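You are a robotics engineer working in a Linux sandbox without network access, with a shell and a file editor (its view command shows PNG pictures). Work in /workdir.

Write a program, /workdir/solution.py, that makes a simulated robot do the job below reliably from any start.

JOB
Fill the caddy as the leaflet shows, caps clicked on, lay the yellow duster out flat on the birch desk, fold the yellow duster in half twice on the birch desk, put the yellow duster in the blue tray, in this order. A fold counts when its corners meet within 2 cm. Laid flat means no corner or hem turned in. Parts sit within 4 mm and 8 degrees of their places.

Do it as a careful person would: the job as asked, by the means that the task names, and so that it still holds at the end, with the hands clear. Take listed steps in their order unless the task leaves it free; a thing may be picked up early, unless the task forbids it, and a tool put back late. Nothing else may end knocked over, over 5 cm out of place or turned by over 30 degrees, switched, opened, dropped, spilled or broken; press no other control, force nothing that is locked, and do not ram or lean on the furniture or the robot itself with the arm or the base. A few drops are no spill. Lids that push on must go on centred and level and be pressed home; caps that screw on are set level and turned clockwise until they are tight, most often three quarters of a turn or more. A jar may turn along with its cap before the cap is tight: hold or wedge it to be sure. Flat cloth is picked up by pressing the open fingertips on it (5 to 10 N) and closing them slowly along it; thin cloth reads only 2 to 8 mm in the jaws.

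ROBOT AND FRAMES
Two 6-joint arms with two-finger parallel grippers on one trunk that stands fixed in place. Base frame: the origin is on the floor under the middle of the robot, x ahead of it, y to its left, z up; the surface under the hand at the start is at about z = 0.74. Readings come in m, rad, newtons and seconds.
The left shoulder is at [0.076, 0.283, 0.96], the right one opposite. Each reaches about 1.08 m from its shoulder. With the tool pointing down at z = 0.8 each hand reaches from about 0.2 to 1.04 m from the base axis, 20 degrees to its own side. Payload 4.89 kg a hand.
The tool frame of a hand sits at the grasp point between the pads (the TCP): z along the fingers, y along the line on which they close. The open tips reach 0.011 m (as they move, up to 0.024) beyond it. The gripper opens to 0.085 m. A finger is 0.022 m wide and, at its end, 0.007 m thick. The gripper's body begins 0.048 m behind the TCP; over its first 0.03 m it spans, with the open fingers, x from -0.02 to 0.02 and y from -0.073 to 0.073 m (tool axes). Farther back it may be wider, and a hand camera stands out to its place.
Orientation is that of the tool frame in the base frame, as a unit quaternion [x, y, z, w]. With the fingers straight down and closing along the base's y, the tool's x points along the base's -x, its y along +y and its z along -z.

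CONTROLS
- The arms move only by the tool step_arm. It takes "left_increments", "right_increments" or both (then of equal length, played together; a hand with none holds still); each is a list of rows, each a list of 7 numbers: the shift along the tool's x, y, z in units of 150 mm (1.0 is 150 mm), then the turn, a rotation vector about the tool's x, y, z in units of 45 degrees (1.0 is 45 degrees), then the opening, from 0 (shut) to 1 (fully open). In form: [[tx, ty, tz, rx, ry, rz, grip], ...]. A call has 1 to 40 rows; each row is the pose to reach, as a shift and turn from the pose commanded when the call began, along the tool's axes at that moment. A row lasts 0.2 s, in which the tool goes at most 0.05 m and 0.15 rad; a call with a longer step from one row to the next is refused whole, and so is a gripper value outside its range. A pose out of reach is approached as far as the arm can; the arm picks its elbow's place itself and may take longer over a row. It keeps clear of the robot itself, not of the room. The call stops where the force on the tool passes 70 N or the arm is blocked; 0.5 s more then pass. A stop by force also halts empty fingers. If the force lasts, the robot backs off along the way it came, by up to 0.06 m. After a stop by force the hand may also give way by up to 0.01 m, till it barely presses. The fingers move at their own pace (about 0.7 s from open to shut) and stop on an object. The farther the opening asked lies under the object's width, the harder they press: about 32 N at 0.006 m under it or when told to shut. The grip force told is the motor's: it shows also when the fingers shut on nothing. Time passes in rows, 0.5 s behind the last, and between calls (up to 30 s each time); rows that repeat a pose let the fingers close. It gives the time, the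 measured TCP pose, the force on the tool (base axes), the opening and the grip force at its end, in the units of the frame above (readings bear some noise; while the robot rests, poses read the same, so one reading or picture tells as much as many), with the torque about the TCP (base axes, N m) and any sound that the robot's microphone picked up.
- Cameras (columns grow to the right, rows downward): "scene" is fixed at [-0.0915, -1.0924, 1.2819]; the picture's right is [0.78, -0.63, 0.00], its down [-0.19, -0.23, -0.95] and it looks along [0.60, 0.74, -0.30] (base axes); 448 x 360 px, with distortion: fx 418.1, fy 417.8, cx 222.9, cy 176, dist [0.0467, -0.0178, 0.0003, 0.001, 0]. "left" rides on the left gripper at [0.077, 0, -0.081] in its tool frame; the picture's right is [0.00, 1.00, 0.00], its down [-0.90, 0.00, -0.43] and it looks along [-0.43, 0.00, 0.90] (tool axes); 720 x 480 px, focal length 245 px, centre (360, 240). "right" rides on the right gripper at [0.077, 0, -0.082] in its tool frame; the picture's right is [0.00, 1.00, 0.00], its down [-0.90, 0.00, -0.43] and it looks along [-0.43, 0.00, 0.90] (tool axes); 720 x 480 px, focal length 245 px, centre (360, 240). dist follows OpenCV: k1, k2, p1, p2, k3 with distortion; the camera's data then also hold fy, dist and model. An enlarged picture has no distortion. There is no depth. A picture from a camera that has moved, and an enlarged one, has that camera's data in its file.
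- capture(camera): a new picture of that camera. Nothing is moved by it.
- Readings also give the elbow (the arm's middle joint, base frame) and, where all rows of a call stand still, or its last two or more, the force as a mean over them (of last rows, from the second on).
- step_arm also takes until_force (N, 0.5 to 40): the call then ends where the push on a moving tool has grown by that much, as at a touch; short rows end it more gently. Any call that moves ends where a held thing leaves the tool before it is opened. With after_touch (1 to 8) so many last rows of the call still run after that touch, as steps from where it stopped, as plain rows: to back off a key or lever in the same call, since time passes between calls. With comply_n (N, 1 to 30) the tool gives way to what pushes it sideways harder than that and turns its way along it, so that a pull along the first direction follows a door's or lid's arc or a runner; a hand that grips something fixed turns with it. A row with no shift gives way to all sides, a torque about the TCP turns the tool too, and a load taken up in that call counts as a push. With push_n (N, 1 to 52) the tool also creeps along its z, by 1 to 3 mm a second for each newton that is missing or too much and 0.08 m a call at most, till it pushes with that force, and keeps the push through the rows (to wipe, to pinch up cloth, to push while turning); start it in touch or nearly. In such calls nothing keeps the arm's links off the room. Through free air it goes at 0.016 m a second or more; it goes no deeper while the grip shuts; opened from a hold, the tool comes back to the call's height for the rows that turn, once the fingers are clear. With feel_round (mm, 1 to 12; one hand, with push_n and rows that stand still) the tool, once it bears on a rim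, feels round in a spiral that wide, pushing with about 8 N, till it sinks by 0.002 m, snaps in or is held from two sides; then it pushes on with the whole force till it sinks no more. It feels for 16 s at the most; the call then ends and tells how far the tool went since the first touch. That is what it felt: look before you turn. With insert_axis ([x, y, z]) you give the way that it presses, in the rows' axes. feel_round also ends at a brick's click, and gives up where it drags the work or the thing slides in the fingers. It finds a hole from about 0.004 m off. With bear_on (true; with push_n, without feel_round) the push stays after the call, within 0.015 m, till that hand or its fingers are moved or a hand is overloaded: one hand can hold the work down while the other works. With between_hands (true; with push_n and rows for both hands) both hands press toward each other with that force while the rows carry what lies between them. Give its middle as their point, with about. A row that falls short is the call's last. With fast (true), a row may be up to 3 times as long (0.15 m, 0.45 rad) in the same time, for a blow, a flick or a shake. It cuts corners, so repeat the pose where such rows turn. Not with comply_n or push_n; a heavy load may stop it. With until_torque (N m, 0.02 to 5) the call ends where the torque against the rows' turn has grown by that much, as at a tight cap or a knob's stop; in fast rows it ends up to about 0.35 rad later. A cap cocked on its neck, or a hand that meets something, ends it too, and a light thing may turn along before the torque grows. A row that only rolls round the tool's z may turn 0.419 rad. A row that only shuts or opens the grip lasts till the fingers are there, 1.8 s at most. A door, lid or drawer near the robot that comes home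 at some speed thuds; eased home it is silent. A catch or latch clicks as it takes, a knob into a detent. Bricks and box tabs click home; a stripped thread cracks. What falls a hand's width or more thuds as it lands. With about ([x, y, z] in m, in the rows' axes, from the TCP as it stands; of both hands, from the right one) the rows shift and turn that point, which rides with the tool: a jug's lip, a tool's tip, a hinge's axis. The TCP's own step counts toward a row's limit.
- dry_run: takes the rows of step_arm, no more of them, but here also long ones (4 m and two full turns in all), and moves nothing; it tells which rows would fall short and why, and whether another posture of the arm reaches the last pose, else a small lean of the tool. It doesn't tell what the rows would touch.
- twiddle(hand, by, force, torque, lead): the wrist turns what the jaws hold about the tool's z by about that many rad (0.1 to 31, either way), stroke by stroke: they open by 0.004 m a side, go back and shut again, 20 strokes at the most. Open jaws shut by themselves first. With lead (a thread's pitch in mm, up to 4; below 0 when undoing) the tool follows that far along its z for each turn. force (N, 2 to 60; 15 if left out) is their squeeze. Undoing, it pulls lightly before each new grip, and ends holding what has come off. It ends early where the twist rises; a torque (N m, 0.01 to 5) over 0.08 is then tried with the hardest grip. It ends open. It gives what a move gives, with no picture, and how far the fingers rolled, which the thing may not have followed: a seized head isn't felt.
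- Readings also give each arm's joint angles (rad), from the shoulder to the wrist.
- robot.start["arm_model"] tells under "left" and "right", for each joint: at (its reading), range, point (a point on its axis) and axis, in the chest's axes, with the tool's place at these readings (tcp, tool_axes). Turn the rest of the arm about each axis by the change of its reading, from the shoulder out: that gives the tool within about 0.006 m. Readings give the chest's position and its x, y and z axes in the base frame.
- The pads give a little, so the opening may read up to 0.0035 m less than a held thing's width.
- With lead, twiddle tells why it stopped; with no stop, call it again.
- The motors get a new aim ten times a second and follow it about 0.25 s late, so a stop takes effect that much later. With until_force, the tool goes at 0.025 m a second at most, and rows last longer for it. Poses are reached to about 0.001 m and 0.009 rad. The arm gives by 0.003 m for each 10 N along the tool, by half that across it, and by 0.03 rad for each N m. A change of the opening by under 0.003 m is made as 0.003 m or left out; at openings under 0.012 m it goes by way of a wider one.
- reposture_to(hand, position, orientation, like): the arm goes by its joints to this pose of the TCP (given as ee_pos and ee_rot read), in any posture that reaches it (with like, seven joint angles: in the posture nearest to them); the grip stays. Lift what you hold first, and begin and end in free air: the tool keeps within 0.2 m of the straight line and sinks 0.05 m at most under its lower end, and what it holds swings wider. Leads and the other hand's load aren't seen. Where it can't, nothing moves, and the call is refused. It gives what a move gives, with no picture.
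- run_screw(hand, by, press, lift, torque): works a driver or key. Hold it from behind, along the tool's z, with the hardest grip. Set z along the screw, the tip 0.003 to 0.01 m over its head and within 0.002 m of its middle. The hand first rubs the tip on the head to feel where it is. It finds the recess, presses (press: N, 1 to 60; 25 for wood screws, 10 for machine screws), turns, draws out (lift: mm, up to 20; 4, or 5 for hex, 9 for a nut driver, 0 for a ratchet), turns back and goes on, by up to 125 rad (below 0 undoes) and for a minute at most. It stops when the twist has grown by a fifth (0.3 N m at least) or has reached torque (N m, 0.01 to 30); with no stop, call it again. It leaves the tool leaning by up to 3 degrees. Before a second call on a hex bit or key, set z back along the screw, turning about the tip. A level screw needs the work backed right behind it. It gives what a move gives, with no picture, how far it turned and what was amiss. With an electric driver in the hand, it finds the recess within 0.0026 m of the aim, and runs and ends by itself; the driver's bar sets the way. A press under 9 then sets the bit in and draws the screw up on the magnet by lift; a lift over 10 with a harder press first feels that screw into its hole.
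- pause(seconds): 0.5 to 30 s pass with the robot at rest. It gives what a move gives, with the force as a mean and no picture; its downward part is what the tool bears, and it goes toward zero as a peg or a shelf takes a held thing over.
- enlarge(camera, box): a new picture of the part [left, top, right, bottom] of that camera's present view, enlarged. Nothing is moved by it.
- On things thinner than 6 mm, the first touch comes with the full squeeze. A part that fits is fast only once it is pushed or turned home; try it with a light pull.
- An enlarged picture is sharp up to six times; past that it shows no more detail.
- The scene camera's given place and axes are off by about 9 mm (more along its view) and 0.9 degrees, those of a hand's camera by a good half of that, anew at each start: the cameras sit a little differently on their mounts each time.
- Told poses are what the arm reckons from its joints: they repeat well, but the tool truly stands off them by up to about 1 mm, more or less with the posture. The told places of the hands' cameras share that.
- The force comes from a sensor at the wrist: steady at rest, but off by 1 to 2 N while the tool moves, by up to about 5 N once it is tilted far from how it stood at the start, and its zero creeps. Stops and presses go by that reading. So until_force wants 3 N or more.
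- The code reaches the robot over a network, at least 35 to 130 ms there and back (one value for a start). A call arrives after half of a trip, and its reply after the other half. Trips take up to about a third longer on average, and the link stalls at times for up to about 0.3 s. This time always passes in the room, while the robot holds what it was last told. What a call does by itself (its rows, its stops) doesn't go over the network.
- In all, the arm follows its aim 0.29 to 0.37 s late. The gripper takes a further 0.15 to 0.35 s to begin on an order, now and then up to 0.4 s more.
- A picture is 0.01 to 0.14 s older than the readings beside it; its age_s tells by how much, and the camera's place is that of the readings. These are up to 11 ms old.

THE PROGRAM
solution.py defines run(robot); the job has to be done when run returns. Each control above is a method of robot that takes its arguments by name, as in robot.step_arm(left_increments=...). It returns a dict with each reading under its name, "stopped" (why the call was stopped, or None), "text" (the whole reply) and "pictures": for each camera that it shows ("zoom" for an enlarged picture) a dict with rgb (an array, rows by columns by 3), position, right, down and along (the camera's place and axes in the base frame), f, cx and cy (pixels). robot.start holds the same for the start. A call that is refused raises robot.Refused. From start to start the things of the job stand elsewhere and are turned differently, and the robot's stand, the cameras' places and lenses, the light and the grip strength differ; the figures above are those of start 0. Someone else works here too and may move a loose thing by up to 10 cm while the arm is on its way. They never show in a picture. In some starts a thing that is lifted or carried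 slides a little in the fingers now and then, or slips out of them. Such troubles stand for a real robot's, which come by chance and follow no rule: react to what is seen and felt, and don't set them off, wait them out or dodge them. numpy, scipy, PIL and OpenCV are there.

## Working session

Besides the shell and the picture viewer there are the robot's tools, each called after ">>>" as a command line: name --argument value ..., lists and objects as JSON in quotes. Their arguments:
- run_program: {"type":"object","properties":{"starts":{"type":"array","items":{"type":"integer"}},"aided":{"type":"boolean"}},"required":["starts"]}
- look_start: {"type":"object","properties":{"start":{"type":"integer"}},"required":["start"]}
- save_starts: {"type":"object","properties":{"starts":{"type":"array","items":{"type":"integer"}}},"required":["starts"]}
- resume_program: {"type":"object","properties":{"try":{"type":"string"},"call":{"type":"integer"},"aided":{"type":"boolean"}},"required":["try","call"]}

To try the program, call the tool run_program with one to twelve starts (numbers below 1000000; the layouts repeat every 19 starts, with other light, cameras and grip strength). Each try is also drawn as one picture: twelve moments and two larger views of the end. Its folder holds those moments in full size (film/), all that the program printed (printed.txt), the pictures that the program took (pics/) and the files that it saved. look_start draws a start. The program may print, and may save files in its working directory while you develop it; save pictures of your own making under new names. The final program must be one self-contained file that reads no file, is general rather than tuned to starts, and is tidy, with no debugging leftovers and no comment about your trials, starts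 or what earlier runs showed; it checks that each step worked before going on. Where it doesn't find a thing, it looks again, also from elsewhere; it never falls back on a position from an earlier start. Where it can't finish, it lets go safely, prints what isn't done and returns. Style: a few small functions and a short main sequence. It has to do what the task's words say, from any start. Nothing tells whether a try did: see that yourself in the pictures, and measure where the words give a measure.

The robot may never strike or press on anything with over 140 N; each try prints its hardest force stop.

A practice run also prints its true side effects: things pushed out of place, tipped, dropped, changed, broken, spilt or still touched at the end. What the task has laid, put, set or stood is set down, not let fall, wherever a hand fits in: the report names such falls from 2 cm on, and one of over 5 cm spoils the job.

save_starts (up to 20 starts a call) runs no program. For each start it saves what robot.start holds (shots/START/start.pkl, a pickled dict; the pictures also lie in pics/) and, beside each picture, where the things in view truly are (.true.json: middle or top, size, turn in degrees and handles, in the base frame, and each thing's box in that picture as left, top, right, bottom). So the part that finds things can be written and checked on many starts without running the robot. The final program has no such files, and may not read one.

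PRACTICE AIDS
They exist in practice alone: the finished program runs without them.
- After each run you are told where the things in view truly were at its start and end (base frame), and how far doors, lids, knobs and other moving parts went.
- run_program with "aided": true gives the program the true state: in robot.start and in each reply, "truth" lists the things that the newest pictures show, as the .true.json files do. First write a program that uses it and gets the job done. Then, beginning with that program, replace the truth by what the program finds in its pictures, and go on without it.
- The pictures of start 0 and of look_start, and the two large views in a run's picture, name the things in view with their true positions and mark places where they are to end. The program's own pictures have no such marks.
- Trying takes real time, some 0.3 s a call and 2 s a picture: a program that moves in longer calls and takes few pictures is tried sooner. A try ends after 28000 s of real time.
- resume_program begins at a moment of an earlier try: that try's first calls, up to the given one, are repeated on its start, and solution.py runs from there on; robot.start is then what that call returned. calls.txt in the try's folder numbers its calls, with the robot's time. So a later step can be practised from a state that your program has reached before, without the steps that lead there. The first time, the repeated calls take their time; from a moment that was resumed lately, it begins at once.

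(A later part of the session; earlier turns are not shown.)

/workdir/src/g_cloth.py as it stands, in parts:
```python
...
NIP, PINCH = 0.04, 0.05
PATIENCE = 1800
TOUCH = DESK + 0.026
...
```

View /workdir/view/flats.png

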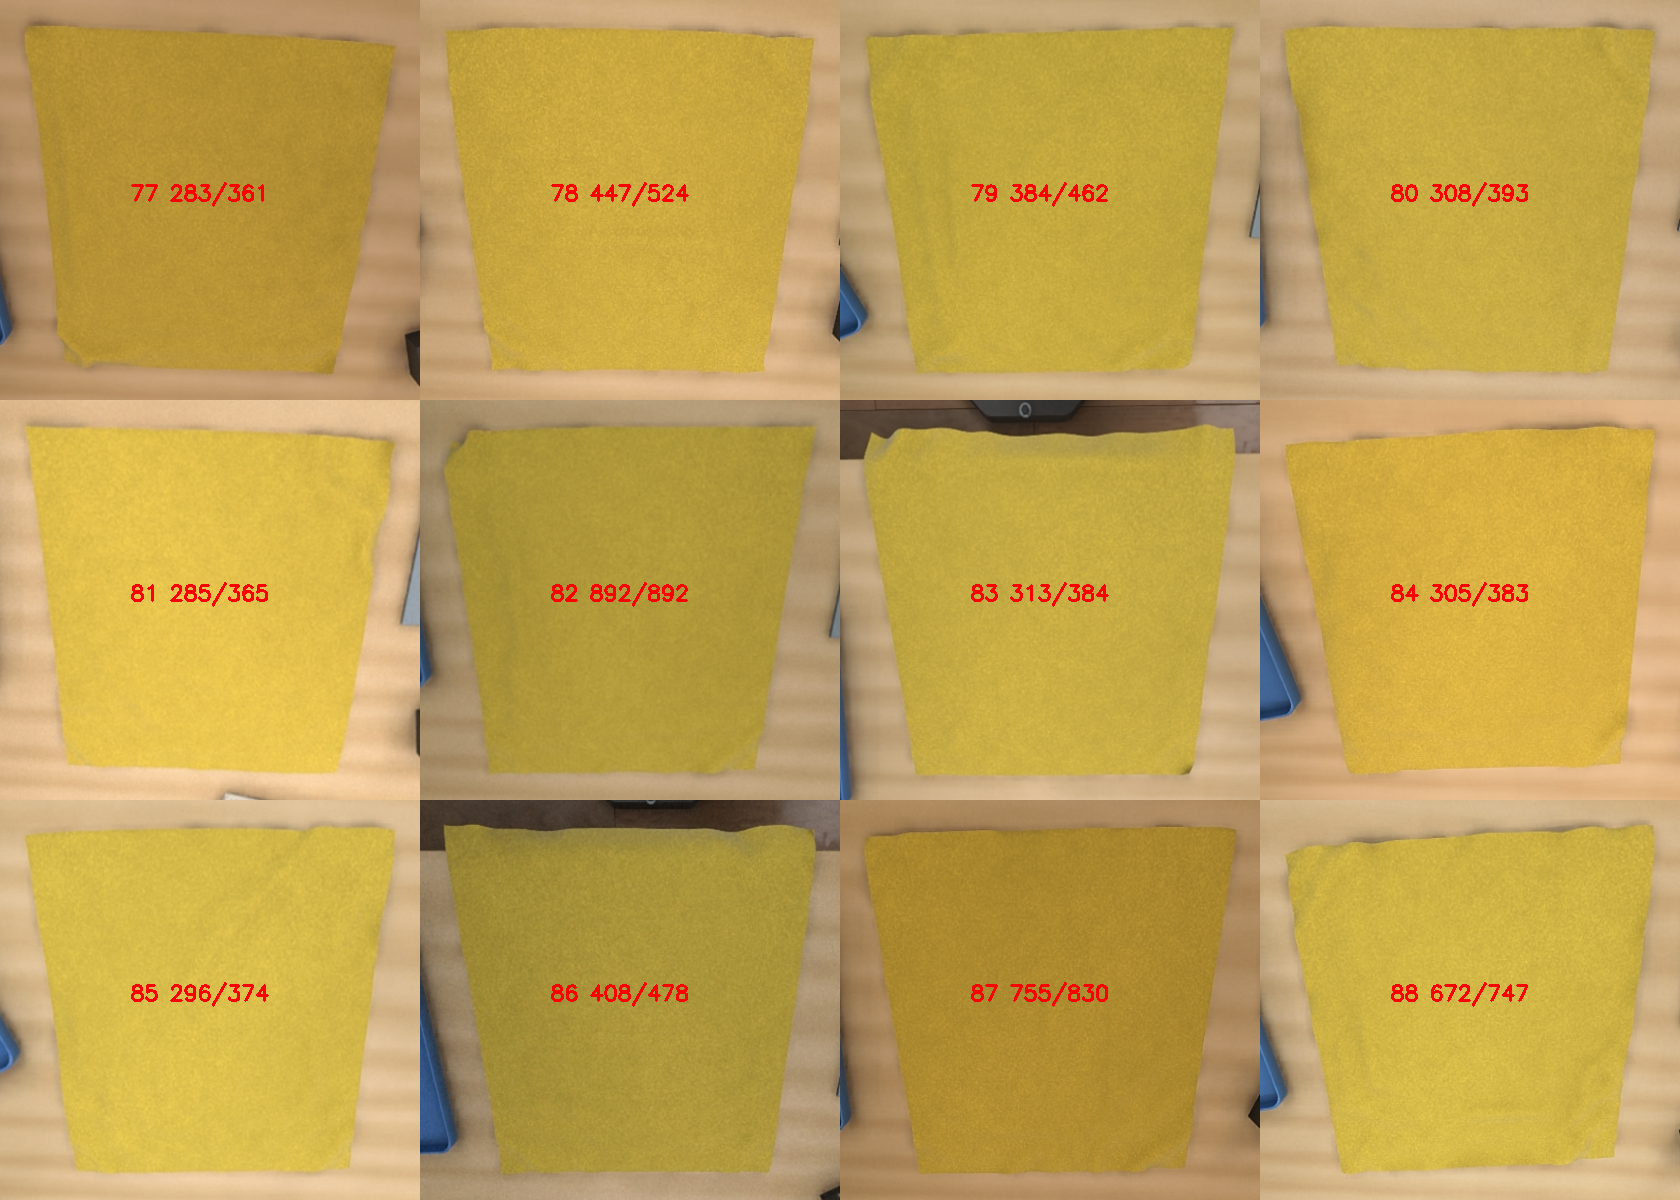

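```bash
cd /workdir; sed -i 's/^PATIENCE = 1800/PATIENCE = 3600/' solution.py src/g_cloth.py; diff runs/045_start82/solution.py solution.py; grep -n PATIENCE solution.py; python3 -c "import runpy; print(runpy.run_path('solution.py')['run'])"
```

```text
895c895
< PATIENCE = 1800
---
> PATIENCE = 3600
895:PATIENCE = 3600
1331:    while arms.now["t"] < PATIENCE:
<function run at 0x7fa694331440>
```

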